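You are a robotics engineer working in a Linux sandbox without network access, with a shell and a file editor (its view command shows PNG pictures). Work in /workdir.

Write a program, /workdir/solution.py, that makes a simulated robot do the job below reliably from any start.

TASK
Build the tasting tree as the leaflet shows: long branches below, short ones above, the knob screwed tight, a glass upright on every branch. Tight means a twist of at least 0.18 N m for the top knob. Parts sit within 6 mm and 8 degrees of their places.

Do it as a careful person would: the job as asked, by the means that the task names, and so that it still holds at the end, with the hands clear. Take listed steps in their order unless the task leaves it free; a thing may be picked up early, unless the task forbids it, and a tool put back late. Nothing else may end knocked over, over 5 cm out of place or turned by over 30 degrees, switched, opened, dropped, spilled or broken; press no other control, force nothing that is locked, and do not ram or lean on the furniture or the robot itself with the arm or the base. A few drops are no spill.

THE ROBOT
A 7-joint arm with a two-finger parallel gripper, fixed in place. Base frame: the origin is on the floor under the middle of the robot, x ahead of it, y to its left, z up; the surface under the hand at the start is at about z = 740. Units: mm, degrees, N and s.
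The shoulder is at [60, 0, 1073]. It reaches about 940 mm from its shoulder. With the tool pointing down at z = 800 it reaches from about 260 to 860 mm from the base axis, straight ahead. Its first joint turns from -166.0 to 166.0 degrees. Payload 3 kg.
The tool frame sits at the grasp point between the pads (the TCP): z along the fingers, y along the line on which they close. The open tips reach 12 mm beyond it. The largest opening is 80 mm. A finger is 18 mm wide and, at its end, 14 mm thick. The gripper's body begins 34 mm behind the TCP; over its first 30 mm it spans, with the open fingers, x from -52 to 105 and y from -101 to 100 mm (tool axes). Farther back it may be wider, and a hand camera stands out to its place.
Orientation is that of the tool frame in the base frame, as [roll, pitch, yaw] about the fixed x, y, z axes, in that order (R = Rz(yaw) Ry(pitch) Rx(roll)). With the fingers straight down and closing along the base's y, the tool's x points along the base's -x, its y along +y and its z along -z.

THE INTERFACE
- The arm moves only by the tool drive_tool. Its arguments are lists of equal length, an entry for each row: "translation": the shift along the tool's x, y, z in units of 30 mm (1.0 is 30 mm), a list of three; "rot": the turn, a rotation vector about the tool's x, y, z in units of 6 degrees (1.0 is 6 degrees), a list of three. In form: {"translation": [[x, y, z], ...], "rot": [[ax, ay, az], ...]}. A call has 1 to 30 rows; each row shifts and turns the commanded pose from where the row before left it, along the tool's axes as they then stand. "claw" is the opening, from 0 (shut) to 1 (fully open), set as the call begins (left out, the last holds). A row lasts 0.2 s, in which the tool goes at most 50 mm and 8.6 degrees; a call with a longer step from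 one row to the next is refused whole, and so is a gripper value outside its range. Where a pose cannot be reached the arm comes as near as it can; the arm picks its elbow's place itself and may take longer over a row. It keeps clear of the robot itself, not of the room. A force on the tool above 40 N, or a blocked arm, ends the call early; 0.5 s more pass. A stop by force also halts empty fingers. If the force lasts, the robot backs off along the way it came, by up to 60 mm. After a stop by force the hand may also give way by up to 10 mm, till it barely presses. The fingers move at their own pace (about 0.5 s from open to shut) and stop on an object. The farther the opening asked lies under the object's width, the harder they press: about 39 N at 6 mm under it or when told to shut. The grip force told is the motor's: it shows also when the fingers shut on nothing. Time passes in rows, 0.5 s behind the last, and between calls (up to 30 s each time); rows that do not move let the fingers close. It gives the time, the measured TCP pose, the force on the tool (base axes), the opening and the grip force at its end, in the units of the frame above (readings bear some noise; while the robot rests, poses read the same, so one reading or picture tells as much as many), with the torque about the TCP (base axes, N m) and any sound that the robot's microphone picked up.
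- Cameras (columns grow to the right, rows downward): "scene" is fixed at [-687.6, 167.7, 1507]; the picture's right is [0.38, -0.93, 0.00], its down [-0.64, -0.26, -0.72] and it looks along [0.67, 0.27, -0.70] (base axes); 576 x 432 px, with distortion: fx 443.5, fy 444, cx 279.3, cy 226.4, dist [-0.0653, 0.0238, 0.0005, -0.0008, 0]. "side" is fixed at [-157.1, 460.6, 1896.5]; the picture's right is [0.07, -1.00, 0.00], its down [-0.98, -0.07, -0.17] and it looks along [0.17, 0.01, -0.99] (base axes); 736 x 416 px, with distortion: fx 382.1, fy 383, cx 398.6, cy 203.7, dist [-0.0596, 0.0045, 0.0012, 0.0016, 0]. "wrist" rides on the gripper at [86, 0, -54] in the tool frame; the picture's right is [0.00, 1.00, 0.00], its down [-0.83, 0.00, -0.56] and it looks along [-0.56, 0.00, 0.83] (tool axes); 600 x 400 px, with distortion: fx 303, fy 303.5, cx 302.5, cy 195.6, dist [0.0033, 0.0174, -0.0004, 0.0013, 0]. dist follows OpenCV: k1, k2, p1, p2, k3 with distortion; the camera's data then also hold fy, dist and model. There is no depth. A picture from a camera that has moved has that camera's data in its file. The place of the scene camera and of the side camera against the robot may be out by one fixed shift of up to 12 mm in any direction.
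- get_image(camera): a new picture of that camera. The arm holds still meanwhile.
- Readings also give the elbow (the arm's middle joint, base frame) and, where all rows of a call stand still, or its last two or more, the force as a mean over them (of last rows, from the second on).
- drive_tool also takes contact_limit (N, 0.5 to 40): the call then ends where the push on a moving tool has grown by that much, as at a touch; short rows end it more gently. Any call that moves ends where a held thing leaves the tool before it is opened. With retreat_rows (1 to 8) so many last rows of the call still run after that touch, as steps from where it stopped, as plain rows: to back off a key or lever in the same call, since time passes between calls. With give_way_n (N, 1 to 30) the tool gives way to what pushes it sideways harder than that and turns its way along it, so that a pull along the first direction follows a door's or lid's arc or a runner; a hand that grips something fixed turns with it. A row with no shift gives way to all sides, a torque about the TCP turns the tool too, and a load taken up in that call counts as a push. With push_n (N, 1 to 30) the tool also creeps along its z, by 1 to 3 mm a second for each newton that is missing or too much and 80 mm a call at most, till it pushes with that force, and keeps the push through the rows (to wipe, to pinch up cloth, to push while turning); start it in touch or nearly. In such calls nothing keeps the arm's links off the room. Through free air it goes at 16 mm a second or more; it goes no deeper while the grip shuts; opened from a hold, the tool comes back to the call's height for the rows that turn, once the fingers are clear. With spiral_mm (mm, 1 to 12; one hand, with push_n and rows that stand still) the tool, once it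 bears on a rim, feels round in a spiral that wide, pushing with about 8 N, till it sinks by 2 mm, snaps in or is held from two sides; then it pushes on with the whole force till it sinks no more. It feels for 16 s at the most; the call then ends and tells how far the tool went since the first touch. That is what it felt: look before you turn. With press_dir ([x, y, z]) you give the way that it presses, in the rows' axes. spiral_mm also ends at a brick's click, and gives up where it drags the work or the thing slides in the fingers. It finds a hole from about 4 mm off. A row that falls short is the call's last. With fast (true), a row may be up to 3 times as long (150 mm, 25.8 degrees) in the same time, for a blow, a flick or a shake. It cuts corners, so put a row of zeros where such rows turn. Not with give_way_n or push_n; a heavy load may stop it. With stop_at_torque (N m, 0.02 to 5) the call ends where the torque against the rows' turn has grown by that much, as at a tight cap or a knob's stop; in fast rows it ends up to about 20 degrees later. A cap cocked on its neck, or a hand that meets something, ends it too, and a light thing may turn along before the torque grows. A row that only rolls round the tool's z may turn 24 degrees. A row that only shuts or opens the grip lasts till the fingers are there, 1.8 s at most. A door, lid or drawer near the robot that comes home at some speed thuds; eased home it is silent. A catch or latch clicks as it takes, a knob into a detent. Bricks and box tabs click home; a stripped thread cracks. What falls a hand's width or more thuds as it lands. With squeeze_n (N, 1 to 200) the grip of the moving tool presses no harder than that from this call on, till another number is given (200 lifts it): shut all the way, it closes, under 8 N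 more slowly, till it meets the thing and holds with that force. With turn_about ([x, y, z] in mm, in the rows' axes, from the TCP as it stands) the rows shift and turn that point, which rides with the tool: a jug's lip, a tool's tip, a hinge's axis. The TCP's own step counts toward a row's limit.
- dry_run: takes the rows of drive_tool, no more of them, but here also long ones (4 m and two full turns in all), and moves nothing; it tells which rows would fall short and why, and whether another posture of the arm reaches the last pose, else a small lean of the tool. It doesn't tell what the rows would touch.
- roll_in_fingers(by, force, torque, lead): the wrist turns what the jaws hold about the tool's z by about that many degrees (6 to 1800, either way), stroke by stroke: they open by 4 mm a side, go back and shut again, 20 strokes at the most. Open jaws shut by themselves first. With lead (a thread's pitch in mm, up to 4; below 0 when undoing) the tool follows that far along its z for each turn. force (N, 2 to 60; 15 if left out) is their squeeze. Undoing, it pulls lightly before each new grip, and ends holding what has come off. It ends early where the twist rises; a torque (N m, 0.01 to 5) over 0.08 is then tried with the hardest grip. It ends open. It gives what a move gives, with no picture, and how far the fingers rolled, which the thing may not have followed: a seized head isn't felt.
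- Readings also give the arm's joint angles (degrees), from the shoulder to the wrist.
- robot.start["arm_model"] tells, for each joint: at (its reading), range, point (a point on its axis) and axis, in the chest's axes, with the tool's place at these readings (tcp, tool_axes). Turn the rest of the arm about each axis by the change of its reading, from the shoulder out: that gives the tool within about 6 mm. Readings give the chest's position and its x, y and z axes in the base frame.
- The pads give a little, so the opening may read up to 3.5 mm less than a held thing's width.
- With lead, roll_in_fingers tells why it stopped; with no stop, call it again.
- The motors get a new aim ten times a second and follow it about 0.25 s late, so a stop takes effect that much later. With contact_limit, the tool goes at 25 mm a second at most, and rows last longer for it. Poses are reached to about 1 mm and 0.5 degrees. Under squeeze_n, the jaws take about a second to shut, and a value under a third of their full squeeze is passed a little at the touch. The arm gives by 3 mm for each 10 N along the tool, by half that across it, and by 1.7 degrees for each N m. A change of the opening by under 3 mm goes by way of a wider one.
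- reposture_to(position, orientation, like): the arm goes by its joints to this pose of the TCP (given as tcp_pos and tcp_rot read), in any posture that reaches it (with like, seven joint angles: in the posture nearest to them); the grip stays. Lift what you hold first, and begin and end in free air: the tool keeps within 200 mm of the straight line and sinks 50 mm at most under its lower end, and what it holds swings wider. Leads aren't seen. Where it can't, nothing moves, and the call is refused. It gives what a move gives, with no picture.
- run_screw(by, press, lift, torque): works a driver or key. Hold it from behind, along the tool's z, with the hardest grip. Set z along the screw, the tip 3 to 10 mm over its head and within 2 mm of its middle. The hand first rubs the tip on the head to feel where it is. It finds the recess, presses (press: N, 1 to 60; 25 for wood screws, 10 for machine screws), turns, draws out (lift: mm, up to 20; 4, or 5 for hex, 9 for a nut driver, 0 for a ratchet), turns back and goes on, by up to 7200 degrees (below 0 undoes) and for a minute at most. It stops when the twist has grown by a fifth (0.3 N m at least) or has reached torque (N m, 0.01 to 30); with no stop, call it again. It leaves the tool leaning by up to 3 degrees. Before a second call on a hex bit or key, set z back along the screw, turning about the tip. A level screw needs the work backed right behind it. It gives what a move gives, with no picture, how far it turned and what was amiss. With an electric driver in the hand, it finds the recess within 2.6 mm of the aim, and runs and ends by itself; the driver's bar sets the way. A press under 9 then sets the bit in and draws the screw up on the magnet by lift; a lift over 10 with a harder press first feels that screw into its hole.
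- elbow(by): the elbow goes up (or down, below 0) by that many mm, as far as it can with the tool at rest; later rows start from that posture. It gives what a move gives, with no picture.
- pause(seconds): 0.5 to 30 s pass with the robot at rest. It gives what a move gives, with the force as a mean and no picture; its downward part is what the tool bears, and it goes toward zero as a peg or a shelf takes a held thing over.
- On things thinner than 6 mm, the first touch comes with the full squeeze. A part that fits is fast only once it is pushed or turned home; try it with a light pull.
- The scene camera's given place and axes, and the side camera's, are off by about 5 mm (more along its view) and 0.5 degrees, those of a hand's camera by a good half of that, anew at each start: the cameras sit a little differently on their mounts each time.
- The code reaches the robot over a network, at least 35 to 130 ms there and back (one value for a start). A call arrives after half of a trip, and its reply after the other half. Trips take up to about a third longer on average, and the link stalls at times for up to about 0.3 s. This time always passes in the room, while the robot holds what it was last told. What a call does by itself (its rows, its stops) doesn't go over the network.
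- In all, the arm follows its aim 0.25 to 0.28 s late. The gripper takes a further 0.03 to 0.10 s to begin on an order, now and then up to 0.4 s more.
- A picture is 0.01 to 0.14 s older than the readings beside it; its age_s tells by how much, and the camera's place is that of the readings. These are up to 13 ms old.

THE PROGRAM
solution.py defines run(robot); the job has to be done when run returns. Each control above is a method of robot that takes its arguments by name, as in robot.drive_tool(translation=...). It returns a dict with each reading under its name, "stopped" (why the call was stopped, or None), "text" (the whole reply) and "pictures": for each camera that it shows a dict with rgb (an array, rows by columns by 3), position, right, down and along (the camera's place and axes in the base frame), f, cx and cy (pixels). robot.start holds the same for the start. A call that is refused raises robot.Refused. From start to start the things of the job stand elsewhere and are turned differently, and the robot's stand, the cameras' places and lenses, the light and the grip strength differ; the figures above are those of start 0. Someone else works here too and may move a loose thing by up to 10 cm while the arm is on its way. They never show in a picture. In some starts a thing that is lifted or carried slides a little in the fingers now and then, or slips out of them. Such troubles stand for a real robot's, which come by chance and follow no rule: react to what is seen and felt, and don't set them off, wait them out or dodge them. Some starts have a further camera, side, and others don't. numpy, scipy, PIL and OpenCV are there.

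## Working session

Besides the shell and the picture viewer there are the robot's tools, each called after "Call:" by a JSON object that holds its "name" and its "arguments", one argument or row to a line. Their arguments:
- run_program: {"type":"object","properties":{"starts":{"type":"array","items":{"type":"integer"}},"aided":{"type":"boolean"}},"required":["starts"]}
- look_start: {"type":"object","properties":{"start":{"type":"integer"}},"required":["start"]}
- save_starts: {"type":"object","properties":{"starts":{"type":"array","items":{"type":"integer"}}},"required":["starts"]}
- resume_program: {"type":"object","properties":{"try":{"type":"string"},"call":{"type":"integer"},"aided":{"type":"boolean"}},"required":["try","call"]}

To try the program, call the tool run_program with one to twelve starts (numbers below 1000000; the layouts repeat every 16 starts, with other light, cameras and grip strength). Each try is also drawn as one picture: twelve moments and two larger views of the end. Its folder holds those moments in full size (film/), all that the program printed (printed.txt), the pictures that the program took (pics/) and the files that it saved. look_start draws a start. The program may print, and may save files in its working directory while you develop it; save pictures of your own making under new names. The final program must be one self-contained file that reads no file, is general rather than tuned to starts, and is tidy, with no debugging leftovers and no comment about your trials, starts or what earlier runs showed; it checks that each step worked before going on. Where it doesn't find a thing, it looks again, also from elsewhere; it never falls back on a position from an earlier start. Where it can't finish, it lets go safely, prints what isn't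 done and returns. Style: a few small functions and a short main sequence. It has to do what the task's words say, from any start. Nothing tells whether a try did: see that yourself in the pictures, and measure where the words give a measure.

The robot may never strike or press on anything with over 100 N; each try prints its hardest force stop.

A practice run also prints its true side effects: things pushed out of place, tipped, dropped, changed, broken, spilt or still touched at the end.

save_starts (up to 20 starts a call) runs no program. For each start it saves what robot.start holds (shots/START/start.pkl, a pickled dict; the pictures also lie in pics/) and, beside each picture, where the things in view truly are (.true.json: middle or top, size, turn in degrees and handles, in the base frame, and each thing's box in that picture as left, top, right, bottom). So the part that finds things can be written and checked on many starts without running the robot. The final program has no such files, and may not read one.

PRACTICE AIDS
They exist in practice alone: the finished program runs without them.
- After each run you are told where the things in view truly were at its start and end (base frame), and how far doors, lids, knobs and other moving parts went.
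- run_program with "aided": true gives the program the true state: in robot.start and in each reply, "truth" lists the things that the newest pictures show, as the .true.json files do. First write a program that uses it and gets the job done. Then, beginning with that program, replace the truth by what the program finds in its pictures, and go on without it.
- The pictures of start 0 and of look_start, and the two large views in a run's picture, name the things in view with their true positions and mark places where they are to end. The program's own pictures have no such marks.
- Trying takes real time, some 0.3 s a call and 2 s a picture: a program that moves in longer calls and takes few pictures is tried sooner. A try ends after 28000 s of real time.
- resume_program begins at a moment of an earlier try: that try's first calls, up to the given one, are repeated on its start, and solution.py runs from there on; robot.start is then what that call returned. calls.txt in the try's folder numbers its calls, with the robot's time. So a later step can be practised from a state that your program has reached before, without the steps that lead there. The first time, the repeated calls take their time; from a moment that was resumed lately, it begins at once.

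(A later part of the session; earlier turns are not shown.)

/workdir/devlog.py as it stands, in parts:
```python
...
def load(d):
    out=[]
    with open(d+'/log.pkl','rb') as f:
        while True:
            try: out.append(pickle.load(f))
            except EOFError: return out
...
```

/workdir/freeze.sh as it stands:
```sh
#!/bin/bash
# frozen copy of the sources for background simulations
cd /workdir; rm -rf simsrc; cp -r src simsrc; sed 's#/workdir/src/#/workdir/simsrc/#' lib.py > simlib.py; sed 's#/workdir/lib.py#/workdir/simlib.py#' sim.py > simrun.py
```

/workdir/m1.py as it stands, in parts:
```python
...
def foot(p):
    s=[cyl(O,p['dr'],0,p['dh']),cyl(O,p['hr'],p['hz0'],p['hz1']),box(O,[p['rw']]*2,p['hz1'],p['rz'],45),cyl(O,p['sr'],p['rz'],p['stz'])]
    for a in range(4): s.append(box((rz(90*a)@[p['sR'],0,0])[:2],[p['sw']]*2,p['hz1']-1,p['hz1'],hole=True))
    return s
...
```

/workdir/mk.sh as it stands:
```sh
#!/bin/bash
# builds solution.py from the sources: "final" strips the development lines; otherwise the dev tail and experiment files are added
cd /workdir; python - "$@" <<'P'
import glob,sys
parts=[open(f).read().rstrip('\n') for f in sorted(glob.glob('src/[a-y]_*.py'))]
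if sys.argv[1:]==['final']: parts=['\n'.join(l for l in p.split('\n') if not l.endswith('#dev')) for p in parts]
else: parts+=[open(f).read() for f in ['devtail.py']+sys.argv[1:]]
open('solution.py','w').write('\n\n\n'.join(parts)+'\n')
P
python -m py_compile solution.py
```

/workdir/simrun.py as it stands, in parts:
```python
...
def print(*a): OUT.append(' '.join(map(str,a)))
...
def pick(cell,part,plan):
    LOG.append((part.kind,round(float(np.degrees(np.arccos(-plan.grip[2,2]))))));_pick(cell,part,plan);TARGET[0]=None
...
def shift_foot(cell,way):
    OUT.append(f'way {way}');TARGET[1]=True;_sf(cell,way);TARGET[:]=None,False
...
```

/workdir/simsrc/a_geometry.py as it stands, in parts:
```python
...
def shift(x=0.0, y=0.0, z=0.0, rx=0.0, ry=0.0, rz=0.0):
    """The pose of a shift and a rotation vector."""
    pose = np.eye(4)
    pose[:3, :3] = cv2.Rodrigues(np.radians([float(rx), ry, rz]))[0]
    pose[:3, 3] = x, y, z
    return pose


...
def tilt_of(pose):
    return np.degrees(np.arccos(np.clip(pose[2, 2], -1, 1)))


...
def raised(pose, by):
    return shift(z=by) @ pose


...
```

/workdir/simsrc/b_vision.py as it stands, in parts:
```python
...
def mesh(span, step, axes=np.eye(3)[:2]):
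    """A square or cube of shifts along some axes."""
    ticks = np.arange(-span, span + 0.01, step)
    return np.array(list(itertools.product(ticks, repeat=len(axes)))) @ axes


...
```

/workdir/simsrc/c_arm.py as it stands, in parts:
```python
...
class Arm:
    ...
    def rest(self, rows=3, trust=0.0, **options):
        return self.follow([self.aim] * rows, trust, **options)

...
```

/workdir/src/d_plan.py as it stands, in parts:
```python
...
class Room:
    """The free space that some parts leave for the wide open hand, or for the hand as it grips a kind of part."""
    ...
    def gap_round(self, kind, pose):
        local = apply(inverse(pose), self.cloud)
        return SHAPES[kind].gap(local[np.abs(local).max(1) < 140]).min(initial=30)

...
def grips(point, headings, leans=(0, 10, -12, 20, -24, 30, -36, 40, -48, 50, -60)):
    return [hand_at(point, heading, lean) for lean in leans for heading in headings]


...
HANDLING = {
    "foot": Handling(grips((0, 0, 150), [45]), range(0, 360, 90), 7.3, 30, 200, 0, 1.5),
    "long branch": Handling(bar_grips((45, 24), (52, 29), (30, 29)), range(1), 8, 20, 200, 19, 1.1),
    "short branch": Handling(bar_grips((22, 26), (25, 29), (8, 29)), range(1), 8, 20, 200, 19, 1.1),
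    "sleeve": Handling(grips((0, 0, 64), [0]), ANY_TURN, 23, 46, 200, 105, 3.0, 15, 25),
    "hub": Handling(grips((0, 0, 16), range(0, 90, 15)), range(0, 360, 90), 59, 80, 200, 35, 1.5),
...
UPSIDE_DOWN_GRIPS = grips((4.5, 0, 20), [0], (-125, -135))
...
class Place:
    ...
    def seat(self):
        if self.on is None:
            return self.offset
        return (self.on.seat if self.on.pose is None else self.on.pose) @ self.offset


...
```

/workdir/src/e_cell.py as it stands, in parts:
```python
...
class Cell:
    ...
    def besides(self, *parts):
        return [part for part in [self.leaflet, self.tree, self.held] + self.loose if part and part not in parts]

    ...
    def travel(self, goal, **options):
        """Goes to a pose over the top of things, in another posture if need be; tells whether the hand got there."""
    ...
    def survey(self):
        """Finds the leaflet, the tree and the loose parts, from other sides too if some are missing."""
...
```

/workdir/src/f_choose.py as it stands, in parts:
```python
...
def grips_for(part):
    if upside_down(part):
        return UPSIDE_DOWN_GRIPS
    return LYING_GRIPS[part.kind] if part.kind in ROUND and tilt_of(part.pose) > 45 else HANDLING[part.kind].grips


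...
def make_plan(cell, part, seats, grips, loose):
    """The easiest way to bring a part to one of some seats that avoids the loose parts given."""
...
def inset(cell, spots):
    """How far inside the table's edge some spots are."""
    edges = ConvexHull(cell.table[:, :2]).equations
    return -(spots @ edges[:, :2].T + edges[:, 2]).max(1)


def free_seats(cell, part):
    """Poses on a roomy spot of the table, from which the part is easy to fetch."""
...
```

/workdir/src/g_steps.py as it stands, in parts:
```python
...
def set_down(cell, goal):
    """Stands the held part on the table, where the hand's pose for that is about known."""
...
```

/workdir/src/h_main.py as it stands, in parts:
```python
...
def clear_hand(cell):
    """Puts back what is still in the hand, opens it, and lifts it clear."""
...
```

```bash
cd /workdir; cat > x_scen.py <<'P'
_build=build
def which(robot):
    import glob
    for f in glob.glob('/workdir/shots/*/start.pkl'):
        s=pickle.load(open(f,'rb'))
        if s['pictures']['wrist']['f']==robot.start['pictures']['wrist']['f'] and s['pictures']['scene']['f']==robot.start['pictures']['scene']['f']: return int(f.split('/')[-2])
DONE=[]
def first(cell,kind): return [p for p in cell.loose if p.kind==kind and not p.fallen and not p.parked][0]
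def put(cell,part,grips_,poses,drop=0):
    spot=free_seats(cell,part)[0][:3,3]
    seats=[shift(*spot,rz=a)@poses for a in range(0,360,30)]
    plan=make_plan(cell,part,seats,grips_,[p for p in cell.loose if p is not part]);assert plan
    pick(cell,part,plan);seat=seats[plan.index]@plan.turn
    if drop: cell.travel(raised(seat@cell.grip,drop));cell.arm.rest(4,claw=HANDLING[part.kind].opening/80);cell.held=None
    else: set_down(cell,seat@cell.grip)
    part.pose=seat;part.fallen=True;cell.loose.append(part)
def scenario(cell,n):
    if n==17:
        room=Room(cell.besides(cell.tree));foot=cell.tree.pose
        ways=[w for w in sorted(mesh(75,15.),key=lambda w:-np.linalg.norm(w)) if np.linalg.norm(w)<80 and all(room.gap_round('foot',shift(*w*t)@foot)>6 for t in (.25,.5,.75,1)) and inset(cell,(foot[:3,3]+w)[None,:2])[0]>90]
        print('WAY',ways[0]);shift_foot(cell,ways[0])
    if n in (35,101):
        put(cell,first(cell,'knob'),grips((0,0,26),[0],(30,20)),shift(z=17,ry=75)@shift(z=-20))
    if n==35:
        cell.survey();k=[p for p in cell.loose if p.kind=='knob'][0];print('KNOB',tilt_of(k.pose))
        put(cell,k,UPSIDE_DOWN_GRIPS,shift(z=21,ry=160)@shift(z=-20))
    if n==230:
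        for kind in ('long branch','short branch','hub','long branch','short branch'):
            p=first(cell,kind);put(cell,p,grips_for(p),np.eye(4),200)
def build(cell):
    if not DONE:
        clear_hand(cell);cell.survey();n=which(cell.robot);print('SCENARIO',n)
        try: scenario(cell,n)
        except AssertionError: print('no scenario plan')
        DONE.append(1)
    _build(cell)
P
./mk.sh x_scen.py; ./freeze.sh; (nohup python simrun.py "range(16)" "[5,7]" > v/sim3.txt 2>&1 &)
```

```text
(no output)
```

Call:
{"name": "run_program", "arguments": {
  "starts": [17,35,101,230]
}}

```text
start 17: the program ran to its end; ended at 395 s after 172 calls; force stops 0; side effects: none; picture: runs/029_start17/film.png
truly, at the start (base frame, mm): tree foot middle [101.0, 546.0, 827.0], turned -104.0 degrees; trunk sleeve middle [103.0, 354.0, 775.0], turned 120.0 degrees; upper hub middle [201.0, 362.0, 752.0], turned 15.0 degrees; long branch middle [-193.0, 391.0, 755.0], turned -96.0 degrees; tasting glass middle [364.0, 541.0, 774.0], turned 174.0 degrees; long branch middle [-361.0, 495.0, 755.0], turned 53.0 degrees; tasting glass middle [632.0, 608.0, 774.0], turned 86.0 degrees; long branch middle [-203.0, 516.0, 755.0], turned 168.0 degrees; tasting glass middle [292.0, 383.0, 774.0], turned 171.0 degrees; long branch middle [-209.0, 698.0, 755.0], turned -84.0 degrees; tasting glass middle [556.0, 368.0, 774.0], turned 99.0 degrees; short branch middle [-2.0, 380.0, 755.0], turned -169.0 degrees; tasting glass middle [440.0, 338.0, 774.0], turned -43.0 degrees; short branch middle [-54.0, 466.0, 755.0], turned 176.0 degrees; tasting glass middle [494.0, 511.0, 774.0], turned 86.0 degrees; short branch middle [-68.0, 554.0, 755.0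], turned -171.0 degrees
truly, at the end (base frame, mm): tree foot middle [85.0, 471.0, 827.0], turned -103.0 degrees; trunk sleeve middle [103.0, 354.0, 775.0], turned 120.0 degrees; upper hub middle [201.0, 362.0, 752.0], turned 15.0 degrees; long branch middle [-193.0, 391.0, 755.0], turned -96.0 degrees; tasting glass middle [364.0, 541.0, 774.0], turned 174.0 degrees; long branch middle [-361.0, 495.0, 755.0], turned 53.0 degrees; tasting glass middle [632.0, 608.0, 774.0], turned 86.0 degrees; long branch middle [156.0, 454.0, 805.0], turned -13.0 degrees; tasting glass middle [292.0, 383.0, 774.0], turned 171.0 degrees; long branch middle [-209.0, 698.0, 755.0], turned -84.0 degrees; tasting glass middle [556.0, 368.0, 774.0], turned 99.0 degrees; short branch middle [399.0, 436.0, 755.0], turned -98.0 degrees; tasting glass middle [440.0, 338.0, 774.0], turned -43.0 degrees; short branch middle [617.0, 477.0, 755.0], turned -140.0 degrees; tasting glass middle [494.0, 511.0, 774.0], turned 86.0 degrees; short branch middle [-68.0, 554.0, 755.0], turned -171.0 degrees
 the force on the tool changed by 
  refit short branch #19 [-0.69 -0.28  0.    0.    0.   -0.2 ] 0.74/198
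CK p0 call 84 t 209.3 real 256
  refit long branch #20 [-0.44 -0.78  0.    0.    0.   -0.19] 0.75/225
shut t 229.8 F [ 0.13  0.08 -0.02] w 7.7 [-0.93  0.48 -0.5   0.   -0.    0.01]  
  inhand long branch #21 [-0.87  0.27  1.07 -0.03  0.65 -0.24] 0.71/172
  refit foot #22 [-0.25  0.17  0.    0.    0.    0.27] 0.77/393
  inhand long branch #23 [ 0.14 -0.28 -0.04 -0.11 -0.1   0.22] 0.72/172
  tree under the hand 0.68/39
pushed t 255.3 F [0.7 0.6 0.6] w 7.7 [-0.39  0.33  2.28 -0.03  0.65  0.04] row 24: the force on the tool changed b 
  inhand long branch #24 [ 0.01 -0.5  -0.07  0.37 -0.06  0.59] 0.70/172
  refit long branch #25 [-0.33  0.43  0.4  -0.04  1.34 -0.14] 0.73/218
CK p1 call 104 t 260.0 real 314
  unwind [ 22.  -9.  53. 122.   8.  64. -51.] 264.5 [ 76.  -6.   1. 122.   0.  63. -45.] 266.9
  fell short -39 -39 [151.3, -5.4, -32.4, 140.6, -4.5, 44.1, 35.0]
Setback: the long branch is out of reach.
  refit foot #26 [-0.33 -0.63  0.    0.    0.   -0.04] 0.75/2100
  refit foot #27 [ 0.53  0.56  0.    0.    0.   -0.1 ] 0.74/2420
  refit long branch #28 [ 1.57  3.59  0.16 -0.01  0.15  4.12] -0.03/766
  refit long branch #29 [-1.37 -0.27 -0.34 -0.01  0.6  -4.9 ] 0.00/861
  refit long branch #30 [ 2.72  2.6  -0.26  0.03  0.72  4.73] 0.03/793
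['k', 's', 'h', 'l', 's', 'g', 'g', 's', 's', 'g', 'g', 'g', 'l', 'g', 'l', 'g', 's', 'g']
CK p1 call 130 t 306.5 real 367
  fell short -39 -39 [109.8, -3.2, 7.4, 140.5, 4.2, 45.2, 41.1]
Setback: the long branch is out of reach.
Setback: it found no way there; nothing moved.
  refit foot #31 [-0.43 -0.33  0.    0.    0.    0.01] 0.75/2108
  refit foot #32 [0.25 0.5  0.   0.   0.   0.01] 0.74/2427
  refit long branch #33 [ 1.18  3.99  0.32 -0.01 -0.04  4.16] -0.04/755
  refit long branch #34 [-0.71 -0.04 -0.57 -0.    1.05 -5.13] -0.00/867
  refit long branch #35 [ 2.41  2.26 -0.38  0.07  0.35  4.63] 0.01/764
['k', 's', 'h', 'l', 'l', 's', 's', 'g', 's', 'g', 'g', 'g', 'g', 'l', 'g', 'g', 'g', 's']
CK p1 call 156 t 362.5 real 426
  fell short -39 -39 [10.2, 9.2, 111.4, 141.6, -12.6, 43.1, 49.2]
Setback: it found no way there; nothing moved.
Setback: it found no way there; nothing moved.
Setback: it found no way there; nothing moved.
Not done: 3 x long branch not in place; 1 x sleeve not in place; 1 x hub not in place; 1 x knob not in place; 4 x short branch not in place; 8 x glass not in place; the knob is not tight.

start 35: the program ran to its end; ended at 1168 s after 465 calls; force stops 0; side effects: none; picture: runs/029_start35/film.png
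truly, at the start (base frame, mm): tree foot middle [139.0, 613.0, 827.0], turned 161.0 degrees; trunk sleeve middle [217.0, 762.0, 775.0], turned 44.0 degrees; upper hub middle [-13.0, 512.0, 752.0], turned -7.0 degrees; long branch middle [-330.0, 419.0, 755.0], turned 174.0 degrees; tasting glass middle [282.0, 568.0, 774.0], turned 83.0 degrees; long branch middle [-259.0, 529.0, 755.0], turned 177.0 degrees; tasting glass middle [287.0, 482.0, 774.0], turned 1.0 degrees; long branch middle [-229.0, 600.0, 755.0], turned 176.0 degrees; tasting glass middle [382.0, 404.0, 774.0], turned 80.0 degrees; long branch middle [-199.0, 725.0, 755.0], turned -150.0 degrees; tasting glass middle [504.0, 492.0, 774.0], turned 169.0 degrees; short branch middle [-42.0, 420.0, 755.0], turned -6.0 degrees; tasting glass middle [359.0, 768.0, 774.0], turned 179.0 degrees; short branch middle [-86.0, 615.0, 755.0], turned 180.0 degrees; tasting glass middle [374.0, 551.0, 774.0], turned 13.0 degrees; short branch middle [154.0, 430.0, 755.0], turned 17.0 degrees
truly, at the end (base frame, mm): tree foot middle [139.0, 613.0, 827.0], turned 161.0 degrees; trunk sleeve middle [139.0, 613.0, 844.0], turned 70.0 degrees; upper hub middle [139.0, 613.0, 891.0], turned 27.0 degrees; long branch middle [69.0, 637.0, 804.0], turned 161.0 degrees; tasting glass middle [173.0, 545.0, 921.0], turned 95.0 degrees; long branch middle [162.0, 683.0, 804.0], turned 71.0 degrees; tasting glass middle [240.0, 579.0, 826.0], turned -18.0 degrees; long branch middle [115.0, 544.0, 804.0], turned -109.0 degrees; tasting glass middle [104.0, 682.0, 921.0], turned 107.0 degrees; long branch middle [208.0, 590.0, 804.0], turned -19.0 degrees; tasting glass middle [71.0, 578.0, 921.0], turned -148.0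 degrees; short branch middle [86.0, 587.0, 899.0], turned -153.0 degrees; tasting glass middle [174.0, 714.0, 826.0], turned -4.0 degrees; short branch middle [191.0, 640.0, 899.0], turned 27.0 degrees; tasting glass middle [105.0, 513.0, 826.0], turned -21.0 degrees; short branch middle [112.0, 666.0, 899.0], turned 117.0 degrees
28 -0.09  1.27  0.01  0.82 -0.  ] 0.81/100
CK p16 call 406 t 1043.4 real 1507
  refit glass #108 [-0.74 -0.34  0.    0.    0.    0.  ] 0.75/128
shut t 1055.9 F [-0.04 -0.11 -0.04] w 50.9 [ 0.38 -0.81 -0.09  0.1   0.1  -0.  ]  
  inhand glass #109 [ 0.72 -0.23  0.84 -0.16 -0.58  0.  ] 0.64/92
  refit foot #110 [ 0.06  0.66  0.    0.    0.   -0.08] 0.67/875
  inhand glass #111 [-0.74 -0.12 -0.06 -0.01  0.26  0.  ] 0.70/92
  tree under the hand 0.66/922
pushed t 1074.9 F [0.2 0.4 1. ] w 50.9 [-0.    0.48  0.66  0.07  0.02  0.16] row 13: the force on the tool changed b 
  refit glass #112 [ 2.    0.16 -0.55 -0.13  0.43  0.  ] 0.59/100
CK p17 call 423 t 1079.3 real 1558
  refit glass #113 [-0.79 -0.49  0.    0.    0.    0.  ] 0.77/128
shut t 1092.8 F [-0.06  0.09 -0.07] w 50.4 [-0.08 -0.04 -0.89 -0.1  -0.    0.3 ]  
  inhand glass #114 [ 0.48 -0.15  0.56 -0.09 -0.38 -0.  ] 0.66/103
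  refit foot #115 [ 0.41 -0.06  0.    0.    0.    0.09] 0.62/1406
  inhand glass #116 [ 0.16 -0.08 -0.15  0.1  -0.07 -0.  ] 0.72/96
  tree under the hand 0.62/1002
pushed t 1111.1 F [-0.6  0.3  1.3] w 50.0 [ 0.14 -0.03  1.98  0.08 -0.03 -0.12] row 11: the force on the tool changed b 
  refit glass #117 [ 0.44  0.53  1.36 -0.11  0.33  0.  ] 0.69/100
CK p18 call 440 t 1115.4 real 1626
  refit glass #118 [-0.49 -1.4   0.    0.    0.    0.  ] 0.72/129
shut t 1128.5 F [ 0.11 -0.03  0.08] w 51.2 [0.53 0.09 0.21 0.13 0.1  0.09]  
  inhand glass #119 [ 0.44  0.19  0.75  0.22 -1.01  0.08] 0.68/112
  refit foot #120 [ 0.33 -0.55  0.    0.    0.   -0.03] 0.50/1139
  inhand glass #121 [ 0.25  0.2  -0.04  0.26  0.09  0.09] 0.68/112
  tree under the hand 0.58/1094
pushed t 1147.6 F [-0.2  1.   2.3] w 51.2 [ 0.16 -0.06  0.26 -0.22 -0.36  0.05] row 12: the force on the tool changed b 
  refit glass #122 [ 1.72 -1.66 -0.1  -0.07  1.35 -0.  ] 0.65/100
  refit foot #123 [-0.1  -0.03  0.    0.    0.   -0.09] 0.60/7876
  refit glass #124 [ 1.32  0.33 -0.14  0.07  0.79  0.  ] 0.73/233
  refit glass #125 [ 1.21 -1.14 -0.4  -0.02  0.63 -0.  ] 0.77/235
  refit glass #126 [-0.79  0.03  0.25  0.01  0.17  0.  ] 0.75/188
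  refit glass #127 [ 0.86  0.67  0.5   0.01 -0.02 -0.  ] 0.80/278
  refit glass #128 [ 0.74 -0.37 -0.61 -0.11  2.02 -0.  ] 0.77/336
  refit glass #129 [ 0.08  0.32  0.29 -0.07  1.43 -0.  ] 0.70/373
  refit glass #130 [-0.09  1.56  1.84  0.06  0.44  0.  ] 0.77/325
  refit glass #131 [-0.64 -0.67  0.02 -0.27  1.11  0.  ] 0.77/378
The tree is built, with the knob tight and a glass on every branch.

start 101: the program ran to its end; ended at 1063 s after 427 calls; force stops 0; side effects: none; picture: runs/029_start101/film.png
truly, at the start (base frame, mm): tree foot middle [151.0, 635.0, 827.0], turned 88.0 degrees; trunk sleeve middle [173.0, 743.0, 775.0], turned 0.0 degrees; upper hub middle [409.0, 723.0, 752.0], turned 12.0 degrees; long branch middle [-201.0, 478.0, 755.0], turned -174.0 degrees; tasting glass middle [275.0, 540.0, 774.0], turned 1.0 degrees; long branch middle [-167.0, 563.0, 755.0], turned 170.0 degrees; tasting glass middle [280.0, 706.0, 774.0], turned -117.0 degrees; long branch middle [-192.0, 657.0, 755.0], turned -170.0 degrees; tasting glass middle [491.0, 498.0, 774.0], turned -6.0 degrees; long branch middle [51.0, 476.0, 755.0], turned -83.0 degrees; tasting glass middle [366.0, 531.0, 774.0], turned 69.0 degrees; short branch middle [-35.0, 624.0, 755.0], turned 45.0 degrees; tasting glass middle [378.0, 453.0, 774.0], turned -100.0 degrees; short branch middle [86.0, 774.0, 755.0], turned 10.0 degrees; tasting glass middle [463.0, 609.0, 774.0], turned -86.0 degrees; short branch middle [160.0, 469.0, 755.0], turned -136.0 degrees
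truly, at the end (base frame, mm): tree foot middle [151.0, 635.0, 827.0], turned 88.0 degrees; trunk sleeve middle [151.0, 635.0, 844.0], turned -2.0 degrees; upper hub middle [151.0, 635.0, 891.0], turned -47.0 degrees; long branch middle [77.0, 639.0, 806.0], turned 178.0 degrees; tasting glass middle [275.0, 540.0, 774.0], turned 1.0 degrees; long branch middle [224.0, 632.0, 805.0], turned -2.0 degrees; tasting glass middle [280.0, 706.0, 774.0], turned -117.0 degrees; long branch middle [154.0, 709.0, 805.0], turned 88.0 degrees; tasting glass middle [499.0, 479.0, 774.0], turned -21.0 degrees; long branch middle [148.0, 562.0, 805.0], turned -92.0 degrees; tasting glass middle [400.0, 559.0, 774.0], turned 23.0 degrees; short branch middle [-35.0, 624.0, 755.0], turned 45.0 degrees; tasting glass middle [420.0, 481.0, 774.0], turned -55.0 degrees; short branch middle [86.0, 774.0, 755.0], turned 10.0 degrees; tasting glass middle [460.0, 600.0, 774.0], turned -86.0 degrees; short branch middle [335.0, 480.0, 755.0], turned 180.0 degrees
 t 618.0 F [-0.1 -0.1 -0.6] w 58.6 [ 0.21 -0.2   0.27 -0.03  0.02  0.1 ] row 28: the force on the tool changed b 
  refit hub #57 [-0.17 -0.41  0.17  0.03 -0.15 -0.29] 0.80/144
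CK p6 call 273 t 622.3 real 777
Setback: found no knob that can be brought to the tree.
  refit foot #58 [-0.37  0.41  0.    0.    0.   -0.01] 0.66/3934
  refit foot #59 [ 0.36 -0.39  0.    0.    0.    0.05] 0.71/4590
  refit knob #60 [-0.29  3.27  0.43 -0.01  0.64  0.  ] 0.05/280
  fallen knob #61 [ -5.81   0.04  11.29 110.9  129.87 -11.31] 0.46/393
['s', 's', 's', 'g', 'g', 'g', 'g', 'g', 'g', 'g', 'g', 's', 'k']
CK p6 call 304 t 697.8 real 870
Setback: found no knob that can be brought to the tree.
  refit foot #62 [-0.39  0.06  0.    0.    0.   -0.06] 0.67/3934
  refit foot #63 [ 0.42 -0.2   0.    0.    0.    0.09] 0.71/4554
  refit knob #64 [-0.23  3.38  0.67  0.01  0.45 -0.  ] 0.04/282
  fallen knob #65 [  -1.65    2.73  -26.43   13.42    8.28 -116.09] 0.49/271
['s', 's', 's', 'g', 'g', 'g', 'g', 'g', 'g', 'g', 'g', 's', 'k']
Moving a knob to a free spot.
  refit knob #66 [ 0.87  0.45  0.2   0.    0.   -0.  ] 0.24/79
Setback: the knob is not where it was.
  refit foot #67 [-0.13  0.32  0.    0.    0.   -0.05] 0.66/3933
  refit foot #68 [ 0.17 -0.26  0.    0.    0.   -0.01] 0.71/4582
  refit knob #69 [ 0.33  3.64  0.66 -0.05  0.21  0.  ] 0.06/283
  fallen knob #70 [  -4.96   -5.03    9.43 -105.3   133.26   11.49] 0.44/382
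['s', 's', 's', 'g', 'g', 'g', 'g', 'g', 'g', 'g', 'g', 's', 'k']
CK p6 call 371 t 899.0 real 1142
Setback: found no knob that can be brought to the tree.
  refit foot #71 [-0.33  0.29  0.    0.    0.   -0.08] 0.66/3932
  refit foot #72 [ 0.42 -0.29  0.    0.    0.    0.07] 0.71/4541
  refit knob #73 [0.06 3.18 0.27 0.01 0.22 0.  ] 0.05/282
['s', 's', 's', 'g', 'g', 'g', 'g', 'g', 'g', 'g', 'g', 's', 'k']
CK p6 call 388 t 945.4 real 1198
  refit knob #74 [-0.46  3.53  0.    0.    0.   -0.  ] 0.17/75
Setback: the knob is not where it was.
  refit foot #75 [-0.47  0.47  0.    0.    0.   -0.03] 0.66/3947
  refit foot #76 [ 0.26 -0.52  0.    0.    0.    0.05] 0.70/4557
  refit knob #77 [-0.14  3.65  0.1  -0.01  0.71  0.  ] 0.06/281
  fallen knob #78 [ -5.74  -1.41  11.15 -10.33 174.32   0.49] 0.45/375
['s', 's', 's', 'g', 'g', 'g', 'g', 'g', 'g', 'g', 'g', 's', 'k']
CK p6 call 424 t 1041.3 real 1325
Setback: found no knob that can be brought to the tree.
Not done: 1 x knob not in place; 4 x short branch not in place; 8 x glass not in place; the knob is not tight.

start 230: the program ran to its end; ended at 1267 s after 524 calls; force stops 0; side effects: none; picture: runs/029_start230/film.png
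truly, at the start (base frame, mm): tree foot middle [100.0, 503.0, 827.0], turned 0.0 degrees; trunk sleeve middle [112.0, 363.0, 775.0], turned -108.0 degrees; upper hub middle [362.0, 301.0, 752.0], turned -134.0 degrees; long branch middle [-239.0, 340.0, 755.0], turned -163.0 degrees; tasting glass middle [443.0, 667.0, 774.0], turned -119.0 degrees; long branch middle [-197.0, 429.0, 755.0], turned 172.0 degrees; tasting glass middle [194.0, 639.0, 774.0], turned -18.0 degrees; long branch middle [-277.0, 512.0, 755.0], turned -174.0 degrees; tasting glass middle [247.0, 490.0, 774.0], turned -146.0 degrees; long branch middle [-248.0, 602.0, 755.0], turned -180.0 degrees; tasting glass middle [498.0, 506.0, 774.0], turned -50.0 degrees; short branch middle [-41.0, 335.0, 755.0], turned -103.0 degrees; tasting glass middle [578.0, 355.0, 774.0], turned 17.0 degrees; short branch middle [-140.0, 536.0, 755.0], turned 77.0 degrees; tasting glass middle [375.0, 522.0, 774.0], turned 1.0 degrees; short branch middle [-228.0, 717.0, 755.0], turned -176.0 degrees
truly, at the end (base frame, mm): tree foot middle [100.0, 503.0, 827.0], turned 0.0 degrees; trunk sleeve middle [100.0, 503.0, 844.0], turned -112.0 degrees; upper hub middle [100.0, 503.0, 891.0], turned -135.0 degrees; long branch middle [27.0, 503.0, 804.0], turned 180.0 degrees; tasting glass middle [155.0, 448.0, 921.0], turned -89.0 degrees; long branch middle [174.0, 503.0, 804.0], turned 0.0 degrees; tasting glass middle [-5.0, 503.0, 826.0], turned 58.0 degrees; long branch middle [100.0, 576.0, 804.0], turned 90.0 degrees; tasting glass middle [153.0, 557.0, 921.0], turned -160.0 degrees; long branch middle [100.0, 430.0, 804.0], turned -90.0 degrees; tasting glass middle [44.0, 557.0, 921.0], turned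 -19.0 degrees; short branch middle [141.0, 545.0, 899.0], turned 45.0 degrees; tasting glass middle [46.0, 449.0, 921.0], turned 93.0 degrees; short branch middle [58.0, 461.0, 899.0], turned -135.0 degrees; tasting glass middle [100.0, 397.0, 826.0], turned -15.0 degrees; short branch middle [58.0, 545.0, 899.0], turned 135.0 degrees
  refit glass #110 [ 1.27 -0.31  0.2   0.02  1.49 -0.  ] 0.74/100
CK p16 call 464 t 1135.6 real 1647
  refit glass #111 [-0.4 -1.3  0.   0.   0.   0. ] 0.78/128
shut t 1149.2 F [0.1  0.01 0.18] w 50.9 [ 0.08  1.03  0.02 -0.1  -0.    0.2 ]  
  inhand glass #112 [ 0.38 -0.04  0.65  0.05 -0.13 -0.  ] 0.63/110
  refit foot #113 [ 0.71 -0.06  0.    0.    0.    0.15] 0.65/889
  inhand glass #114 [ 0.61  0.13 -0.5   0.04 -0.16 -0.  ] 0.74/110
  tree under the hand 0.64/866
pushed t 1168.1 F [0.4 0.6 1. ] w 50.9 [-0.55  0.49 -0.2  -0.19 -0.08 -0.1 ] row 14: the force on the tool changed b 
  refit glass #115 [ 1.59  0.14 -1.96  0.02  1.62 -0.  ] 0.72/98
CK p17 call 481 t 1172.5 real 1716
  refit glass #116 [ 0.19 -0.74  0.    0.    0.    0.  ] 0.78/128
shut t 1186.9 F [0.02 0.03 0.08] w 48.7 [ 0.48  0.58 -0.38 -0.1   0.1  -0.1 ]  
  inhand glass #117 [ 1.05 -0.22  0.27 -0.01 -0.5  -0.  ] 0.70/103
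  refit foot #118 [-0.69  0.02  0.    0.    0.   -0.05] 0.68/983
  inhand glass #119 [ 0.   -0.14  0.2  -0.13  0.09  0.  ] 0.74/104
  tree under the hand 0.59/1027
pushed t 1208.0 F [ 0.3 -0.1  0.8] w 48.7 [0.33 0.95 0.64 0.26 0.03 0.15] row 12: the force on the tool changed b 
  refit glass #120 [ 0.58 -0.14 -0.48 -0.03  0.82 -0.  ] 0.69/100
CK p18 call 499 t 1212.4 real 1781
  refit glass #121 [0.37 0.06 0.   0.   0.   0.  ] 0.79/128
shut t 1226.4 F [-0.15  0.04 -0.06] w 51.5 [ 0.7  -0.93  1.42  0.2  -0.1   0.  ]  
  inhand glass #122 [ 0.21 -0.06  0.18  0.16 -0.16  0.  ] 0.65/113
  refit foot #123 [ 0.48 -1.06  0.    0.    0.   -0.09] 0.65/1034
  inhand glass #124 [-0.12  0.08  0.09 -0.18  0.22 -0.  ] 0.67/110
  tree under the hand 0.54/1083
pushed t 1245.0 F [ 0.2 -0.1  0.8] w 51.5 [-0.51  0.01  0.97  0.26  0.07  0.07] row 12: the force on the tool changed b 
  refit glass #125 [ 0.51 -0.13 -0.81 -0.16  1.13 -0.  ] 0.60/100
  refit foot #126 [ 0.05 -0.06  0.    0.    0.    0.  ] 0.61/7892
  refit glass #127 [ 1.89  0.25 -0.2  -0.12  0.55  0.  ] 0.74/230
  refit glass #128 [ 0.29  1.25 -1.31  0.07  1.03  0.  ] 0.77/254
  refit glass #129 [ 0.23  0.    0.82  0.    0.02 -0.  ] 0.76/200
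  refit glass #130 [1.22 0.52 0.12 0.09 0.18 0.  ] 0.79/243
  refit glass #131 [-0.69  0.17  0.13  0.03  1.57 -0.  ] 0.73/368
  refit glass #132 [-0.48  0.73 -0.75 -0.04  2.6  -0.  ] 0.74/320
  refit glass #133 [-0.45  1.09  0.65  0.15  1.35 -0.  ] 0.75/359
  refit glass #134 [-0.08 -0.19 -0.23 -0.22  2.18 -0.  ] 0.72/305
The tree is built, with the knob tight and a glass on every branch.
```

```bash
cd /workdir; for s in 35 101 230; do echo == $s; grep -nE "Setback|SCEN|KNOB|fallen|Moving|no scen|roll|twist|fell|^\[" runs/029_start$s/printed.txt | cut -c1-210; done; cut -c1-300 v/sim3.txt
```

```text
== 35
6:SCENARIO 35
7:no scenario plan
13:['k', 's', 's', 's', 'l', 'l', 'h', 'g', 'g', 'l', 'g', 's', 'g', 'g', 'g', 's', 'g', 'g', 'l']
14:Moving a short branch to a free spot.
19:Moving a glass to a free spot.
112:roll t 487.5 F [ 0.21 -1.39  4.52] w 26.8 [   0.14   -0.09  193.21 -179.04  -17.46   -0.14]  
113:roll end t 551.8 F [-0.14  0.2  -0.18] w 42.1 [  -0.36   -0.29  189.61   17.09 -178.51    0.42]  {'fingers rolled': 1080.0, 'strokes': 7}
114:roll t 551.8 F [-0.14  0.2  -0.18] w 42.1 [  -0.36   -0.29  189.61   17.09 -178.51    0.42]  {'fingers rolled': 1080.0, 'strokes': 7}
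115:roll end t 613.6 F [-0.05 -0.04  0.04] w 42.1 [   0.14    0.01  187.31  -45.67 -172.52    0.5 ]  {'fingers rolled': 940.0, 'strokes': 6}
116:roll t 613.6 F [-0.05 -0.04  0.04] w 42.1 [   0.14    0.01  187.31  -45.67 -172.52    0.5 ]  {'fingers rolled': 940.0, 'strokes': 6}
117:roll end t 638.1 F [0.03 0.25 0.07] w 42.1 [   0.54   -0.09  186.81   71.86 -163.59   -0.8 ] t the wrist rose to the torque asked fo {'fingers rolled': 109.0, 'strokes': 3}
119:  twist [-0.25, -0.09, -0.02] stopped in row 3: the torque grew by the amount asked; the commanded pose is now the measured one [-0.    0.   -0.    0.09 -0.01  0.6 ] 0]
123:rolled t 641.2 F [-0.3  2.5  0. ] w 26.9 [   0.54   -0.19  186.81   71.02 -164.01   -0.67] row 3: the torque grew by the amount as 
== 101
6:SCENARIO 101
16:  fallen knob #11 [ -5.11   0.03  12.58 115.24 129.    -9.16] 0.47/372
17:['s', 's', 'l', 's', 's', 'l', 'l', 'l', 'g', 'g', 'g', 'h', 'g', 'g', 'g', 'g', 'g', 's', 'k']
18:Moving a sleeve to a free spot.
23:Moving a glass to a free spot.
28:Moving a glass to a free spot.
33:Moving a glass to a free spot.
38:Moving a glass to a free spot.
43:Moving a short branch to a free spot.
113:Setback: found no knob that can be brought to the tree.
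117:  fallen knob #61 [ -5.81   0.04  11.29 110.9  129.87 -11.31] 0.46/393
118:['s', 's', 's', 'g', 'g', 'g', 'g', 'g', 'g', 'g', 'g', 's', 'k']
120:Setback: found no knob that can be brought to the tree.
124:  fallen knob #65 [  -1.65    2.73  -26.43   13.42    8.28 -116.09] 0.49/271
125:['s', 's', 's', 'g', 'g', 'g', 'g', 'g', 'g', 'g', 'g', 's', 'k']
126:Moving a knob to a free spot.
128:Setback: the knob is not where it was.
132:  fallen knob #70 [  -4.96   -5.03    9.43 -105.3   133.26   11.49] 0.44/382
133:['s', 's', 's', 'g', 'g', 'g', 'g', 'g', 'g', 'g', 'g', 's', 'k']
135:Setback: found no knob that can be brought to the tree.
139:['s', 's', 's', 'g', 'g', 'g', 'g', 'g', 'g', 'g', 'g', 's', 'k']
142:Setback: the knob is not where it was.
146:  fallen knob #78 [ -5.74  -1.41  11.15 -10.33 174.32   0.49] 0.45/375
147:['s', 's', 's', 'g', 'g', 'g', 'g', 'g', 'g', 'g', 'g', 's', 'k']
149:Setback: found no knob that can be brought to the tree.
== 230
6:SCENARIO 230
7:  fell short 66 66 [141.6, -2.0, -23.3, 137.4, -5.0, 51.0, -21.8]
8:Setback: the long branch is out of reach.
14:SCENARIO 230
15:no scenario plan
21:['k', 's', 'h', 's', 'l', 'l', 'l', 'l', 's', 'g', 'g', 'g', 's', 'g', 'g', 'g', 'g', 's', 'g']
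22:Moving a sleeve to a free spot.
27:Moving a glass to a free spot.
68:Moving a long branch to a free spot.
115:roll t 568.4 F [-3.37 -2.36  4.4 ] w 27.0 [   0.19    0.3   192.52 -179.74    7.35    0.31]  
116:roll end t 633.6 F [-0.14 -0.31  0.02] w 42.2 [   0.59    0.4   189.32   -7.82 -179.73   -0.16]  {'fingers rolled': 1080.0, 'strokes': 7}
117:roll t 633.6 F [-0.14 -0.31  0.02] w 42.2 [   0.59    0.4   189.32   -7.82 -179.73   -0.16]  {'fingers rolled': 1080.0, 'strokes': 7}
118:roll end t 694.9 F [ 0.03  0.07 -0.11] w 42.2 [  0.79   0.1  186.52   8.44 179.65   1.56]  {'fingers rolled': 900.0, 'strokes': 6}
119:roll t 694.9 F [ 0.03  0.07 -0.11] w 42.2 [  0.79   0.1  186.52   8.44 179.65   1.56]  {'fingers rolled': 900.0, 'strokes': 6}
120:roll end t 728.5 F [-0.19  0.17  0.17] w 42.7 [   0.29    1.    185.62 -124.85  128.57    0.98] t the wrist rose to the torque asked fo {'fingers rolled': 134.0, 'strokes': 4}
122:  twist [-0.06, 0.09, -0.02] stopped in row 4: the torque grew by the amount asked; the commanded pose is now the measured one [0.   0.   0.   0.01 0.   0.3 ] 0]
126:rolled t 731.6 F [ 0.1  0.5 -0.2] w 26.4 [   0.29    1.    185.62 -124.46  128.84    0.86] row 4: the torque grew by the amount as 
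166:  fell short 225 225 [163.8, -11.7, -67.5, 135.3, -14.8, 49.5, -208.5]
0 5 moved foot by 56 ok 19 foot r 532 parks 0 [] t 640 cpu 48 {'hand': (5.7, 7, ['lower']), 'crook': (3.0, 1, ['release']), 'spare': (31.8, 18, ['look_at_tree']), 'wrist': (6.7, 10, ['lower']), 'held': (16.3, 0, ['release'])} l10 l10 l10 l10 s10 h24 k12 s10 s s s g20 g24 g24 g10 g g g g 
1 5 moved foot by 68 ok 19 foot r 481 parks 3 [] t 766 cpu 64 {'hand': (1.9, 0, ['set_down']), 'crook': (2.9, 5, ['pick']), 'spare': (26.4, 18, ['look_at_tree']), 'wrist': (3.4, 10, ['lower']), 'held': (25.0, 18, ['look_at_tree'])} s s12 s12 l10 l l10 l10 s h k12 s30 s10 s s g20 g24 g24 g10 g g40 g 
2 5 moved foot by 63 ok 19 foot r 654 parks 5 ['way [ 15. -15.   0.]'] t 839 cpu 58 {'hand': (2.6, 14, ['release']), 'crook': (2.8, 13, ['release']), 'spare': (8.2, 15, ['pick']), 'wrist': (2.0, 9, ['pick']), 'held': (6.0, 0, ['pick'])} g g g s36 l10 l10 l10 l30 l10 s h k12 s s s s g20 g24 g20 g g40
3 5 moved foot by 55 ok 19 foot r 644 parks 0 [] t 658 cpu 43 {'hand': (2.6, 14, ['release']), 'crook': (2.2, 13, ['lower']), 'spare': (11.3, 15, ['pick']), 'wrist': (-0.6, 2, ['look_at_tree']), 'held': (19.5, 6, ['look_at_tree'])} l10 l10 l l10 s10 h k20 s10 s10 s10 s g20 g24 g20 g g20 g g g20 
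4 5 moved foot by 41 FAIL found no glass that can be brought to the tree 18 foot r 543 parks 0 [] t 613 cpu 41 {'hand': (6.0, 7, ['lower']), 'crook': (3.5, 0, ['lower']), 'spare': (8.0, 13, ['look_at_tree']), 'wrist': (5.4, 0, ['look_at_tree']), 'held': (9.0, 11, ['look_at_tree'])} l10 l10 l10 l s h
5 5 moved foot by 54 FAIL found no short branch that can be brought to the tree 10 foot r 614 parks 3 [] t 436 cpu 23 {'hand': (6.0, 9, ['release']), 'crook': (4.2, 1, ['release']), 'spare': (8.8, 5, ['pick']), 'wrist': (21.9, 2, ['pick']), 'held': (18.2, 9, ['set_down'])} s l l10 l10 l l10 s h12 k 
6 5 moved foot by 63 ok 19 foot r 563 parks 1 [] t 678 cpu 46 {'hand': (3.1, 11, ['look_at_tree']), 'crook': (1.0, 0, ['release']), 'spare': (8.5, 14, ['pick']), 'wrist': (3.3, 0, ['look_at_tree']), 'held': (12.0, 11, ['look_at_tree'])} s20 l10 l10 l10 l10 s h k s s s s g24 g20 g24 g10 g g g g 
7 5 moved foot by 54 ok 19 foot r 653 parks 0 ['way [  0. -45.   0.]'] t 674 cpu 55 {'hand': (2.6, 14, ['release']), 'crook': (-0.0, 7, ['pick']), 'spare': (8.5, 15, ['pick']), 'wrist': (5.6, 11, ['pick']), 'held': (8.4, 1, ['lower'])} l10 l l10 l s h k s30 s20 s s10 g20 g20 g20 g g30 g g g 
8 5 moved foot by 59 ok 19 foot r 614 parks 4 [] t 770 cpu 48 {'hand': (4.6, 7, ['lower']), 'crook': (2.0, 13, ['lower']), 'spare': (9.0, 0, ['look_at_tree']), 'wrist': (9.4, 11, ['pick']), 'held': (7.4, 0, ['pick'])} h12 s g l l10 l10 l10 s h k s20 s s g s g20 g20 g20 g10 g g g g 
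9 5 moved foot by 98 ok 19 foot r 506 parks 2 [] t 704 cpu 45 {'hand': (5.1, 7, ['lower']), 'crook': (0.9, 7, ['pick']), 'spare': (27.4, 15, ['look_at_tree']), 'wrist': (17.5, 3, ['release']), 'held': (16.7, 5, ['look_at_tree'])} s l10 l10 l10 l10 s h12 k12 s30 s10 s s12 s g24 g20 g24 g10 g g g g20 
10 5 moved foot by 67 ok 19 foot r 592 parks 2 [] t 712 cpu 48 {'hand': (6.0, 10, ['release']), 'crook': (1.6, 13, ['lower']), 'spare': (16.4, 15, ['pick']), 'wrist': (22.6, 11, ['pick']), 'held': (-6.0, 10, ['set_down'])} s30 l l30 l l10 s h20 k s s s s10 s g20 g24 g20 g10 g30 g g10 g 
11 5 moved foot by 67 ok 19 foot r 568 parks 1 [] t 681 cpu 42 {'hand': (4.7, 10, ['pick']), 'crook': (0.8, 5, ['pick']), 'spare': (1.7, 10, ['look_at_tree']), 'wrist': (11.5, 10, ['release']), 'held': (17.5, 5, ['look_at_tree'])} s l10 l10 l10 l10 s h20 k s s10 s s10 g20 g24 g10 g24 g20 g g g20 
12 5 moved foot by 70 ok 19 foot r 508 parks 0 [] t 634 cpu 46 {'hand': (6.0, 8, ['release']), 'crook': (-0.7, 12, ['pick']), 'spare': (7.5, 2, ['look_at_tree']), 'wrist': (20.5, 2, ['look_at_tree']), 'held': (10.0, 12, ['look_at_tree'])} l10 l10 l l10 s h k12 s s s s g40 g24 g24 g10 g g g g 
13 5 moved foot by 56 ok 19 foot r 655 parks 1 ['way [15.  0.  0.]'] t 737 cpu 58 {'hand': (2.6, 14, ['release']), 'crook': (2.8, 6, ['pick']), 'spare': (0.8, 14, ['pick']), 'wrist': (1.2, 10, ['look_at_tree']), 'held': (23.3, 6, ['look_at_tree'])} s24 l10 l10 l10 l10 s h k12 s30 s s s g10 g20 g24 g
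14 5 moved foot by 50 ok 19 foot r 484 parks 3 [] t 754 cpu 57 {'hand': (5.1, 7, ['lower']), 'crook': (2.5, 11, ['pick']), 'spare': (20.7, 2, ['look_at_tree']), 'wrist': (2.8, 2, ['look_at_tree']), 'held': (22.9, 11, ['pick'])} k s h10 l10 l10 l30 l s h k s30 s s s g30 g24 g20 g10 g g g20 g 
15 5 moved foot by 46 ok 19 foot r 598 parks 3 [] t 741 cpu 55 {'hand': (2.9, 8, ['pick']), 'crook': (1.2, 7, ['pick']), 'spare': (16.3, 0, ['pick']), 'wrist': (11.2, 10, ['look_at_tree']), 'held': (7.1, 0, ['pick'])} h g24 l10 l10 l10 l10 s h k12 s30 s s g s30 g20 g24 g20 g10 g g g10 g30 
0 7 moved foot by 88 ok 19 foot r 486 parks 2 [] t 704 cpu 51 {'hand': (5.1, 7, ['lower']), 'crook': (2.8, 11, ['pick']), 'spare': (31.8, 18, ['look_at_tree']), 'wrist': (16.4, 10, ['lower']), 'held': (13.1, 11, ['look_at_tree'])} h10 s l10 l l10 l10 s h k s30 s s s g30 g24 g24 g10 g g g g 
1 7 moved foot by 59 ok 19 foot r 580 parks 1 [] t 680 cpu 59 {'hand': (5.8, 9, ['lower']), 'crook': (1.8, 13, ['release']), 'spare': (8.6, 14, ['look_at_tree']), 'wrist': (3.6, 0, ['look_at_tree']), 'held': (25.0, 18, ['lower'])} k l10 l l10 l10 s h k s s s10 s g20 g24 g20 g24 g40 g g g20 
2 7 moved foot by 51 ok 19 foot r 633 parks 2 ['way [  0. -15.   0.]'] t 770 cpu 69 {'hand': (6.0, 10, ['release']), 'crook': (2.1, 13, ['release']), 'spare': (8.1, 0, ['pick']), 'wrist': (2.0, 11, ['pick']), 'held': (18.7, 1, ['lower'])} s48 l10 l10 l10 l30 l10 s h k12 s s s s g20 g20 g20 g10 g g40
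3 7 moved foot by 87 ok 19 foot r 635 parks 2 [] t 723 cpu 63 {'hand': (5.1, 7, ['lower']), 'crook': (2.5, 13, ['lower']), 'spare': (8.0, 15, ['pick']), 'wrist': (-0.6, 2, ['look_at_tree']), 'held': (19.5, 6, ['look_at_tree'])} h s12 l10 l10 l l10 s10 h k20 s30 s s s g20 g24 g20 g10 g20 g g g20 
4 7 moved foot by 92 ok 19 foot r 577 parks 1 [] t 684 cpu 58 {'hand': (6.0, 10, ['release']), 'crook': (1.7, 14, ['lower']), 'spare': (9.1, 18, ['pick']), 'wrist': (5.4, 0, ['look_at_tree']), 'held': (15.7, 11, ['look_at_tree'])} s l10 l10 l10 l s h k s s s s g20 g24 g20 g20 g g10 g g40 
5 7 moved foot by 45 ok 19 foot r 648 parks 4 [] t 776 cpu 57 {'hand': (2.6, 14, ['release']), 'crook': (4.7, 6, ['pick']), 'spare': (8.8, 5, ['pick']), 'wrist': (6.7, 10, ['lower']), 'held': (14.2, 0, ['set_down'])} s s s10 l l10 l10 l l10 s h12 k s s s s g20 g10 g24 g g g g30 g 
6 7 moved foot by 100 ok 19 foot r 586 parks 2 ['way [  0. -15.   0.]'] t 753 cpu 63 {'hand': (6.0, 10, ['release']), 'crook': (1.7, 13, ['release']), 'spare': (0.5, 15, ['pick']), 'wrist': (3.3, 1, ['look_at_tree']), 'held': (17.4, 0, ['pick'])} g s12 l10 l10 l l10 s h k12 s s s s g24 g20 g20 g24 g
7 7 moved foot by 59 ok 19 foot r 679 parks 2 [] t 697 cpu 50 {'hand': (2.6, 14, ['release']), 'crook': (2.9, 12, ['release']), 'spare': (5.3, 14, ['lower']), 'wrist': (6.2, 11, ['pick']), 'held': (23.2, 3, ['look_at_tree'])} s g l10 l l10 l s h k s s s s10 g20 g20 g20 g g30 g g g 
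8 7 moved foot by 55 ok 19 foot r 603 parks 4 [] t 753 cpu 64 {'hand': (6.0, 7, ['lower']), 'crook': (1.6, 12, ['lower']), 'spare': (9.0, 0, ['look_at_tree']), 'wrist': (15.4, 10, ['lower']), 'held': (10.9, 1, ['lower'])} h12 s g l l10 l10 l10 s h k s s s g s g20 g20 g24 g10 g g g g 
9 7 moved foot by 76 ok 19 foot r 520 parks 2 [] t 695 cpu 63 {'hand': (5.0, 7, ['lower']), 'crook': (0.9, 7, ['pick']), 'spare': (27.4, 15, ['look_at_tree']), 'wrist': (14.5, 11, ['pick']), 'held': (12.7, 7, ['look_at_tree'])} s l10 l l10 l10 s h k12 s30 s10 s s12 s g20 g24 g24 g10 g g g g20 
10 7 moved foot by 45 ok 19 foot r 662 parks 6 ['way [  0. -15.   0.]'] t 868 cpu 69 {'hand': (2.6, 14, ['release']), 'crook': (3.1, 11, ['lower']), 'spare': (1.0, 14, ['look_at_tree']), 'wrist': (12.3, 10, ['look_at_tree']), 'held': (15.5, 5, ['look_at_tree'])} s g g20 k12 l l l10 s l s h24 k s s s
11 7 moved foot by 58 ok 19 foot r 480 parks 4 [] t 785 cpu 50 {'hand': (4.7, 9, ['pick']), 'crook': (2.6, 0, ['pick']), 'spare': (1.7, 9, ['look_at_tree']), 'wrist': (20.5, 10, ['lower']), 'held': (23.1, 0, ['pick'])} h10 s12 s12 g l10 l l10 l s h k s10 s s10 s g24 g24 g20 g10 g g20 g g10 
12 7 moved foot by 48 ok 19 foot r 589 parks 2 [] t 714 cpu 42 {'hand': (5.1, 7, ['lower']), 'crook': (3.3, 7, ['look_at_tree']), 'spare': (7.5, 2, ['look_at_tree']), 'wrist': (20.5, 2, ['look_at_tree']), 'held': (16.0, 0, ['pick'])} s12 h12 l10 l10 l l10 s h k s30 s s s g20 g24 g10 g10 g g g g 
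13 7 moved foot by 69 ok 19 foot r 669 parks 1 ['way [15.  0.  0.]'] t 739 cpu 58 {'hand': (2.6, 14, ['release']), 'crook': (-1.8, 0, ['pick']), 'spare': (0.8, 14, ['pick']), 'wrist': (20.4, 10, ['look_at_tree']), 'held': (15.1, 11, ['pick'])} s36 l10 l10 l10 l s h k s30 s s s g10 g24 g20 g g g30 g 
14 7 moved foot by 45 ok 19 foot r 513 parks 3 [] t 750 cpu 63 {'hand': (5.1, 7, ['lower']), 'crook': (1.8, 14, ['lower']), 'spare': (22.1, 12, ['pick']), 'wrist': (2.3, 2, ['look_at_tree']), 'held': (23.3, 0, ['pick'])} h12 s s10 l10 l10 l10 l10 s h k12 s30 s s s g20 g24 g20 g20 g g g20 g 
15 7 moved foot by 49 ok 19 foot r 683 parks 1 ['way [-15.   0.   0.]'] t 710 cpu 72 {'hand': (2.6, 14, ['release']), 'crook': (1.7, 0, ['set_down']), 'spare': (3.6, 14, ['lower']), 'wrist': (6.5, 10, ['look_at_tree']), 'held': (25.0, 4, ['lower'])} g48 l30 l10 l10 l s h k s s s s10 g24 g20 g20 g g 
```

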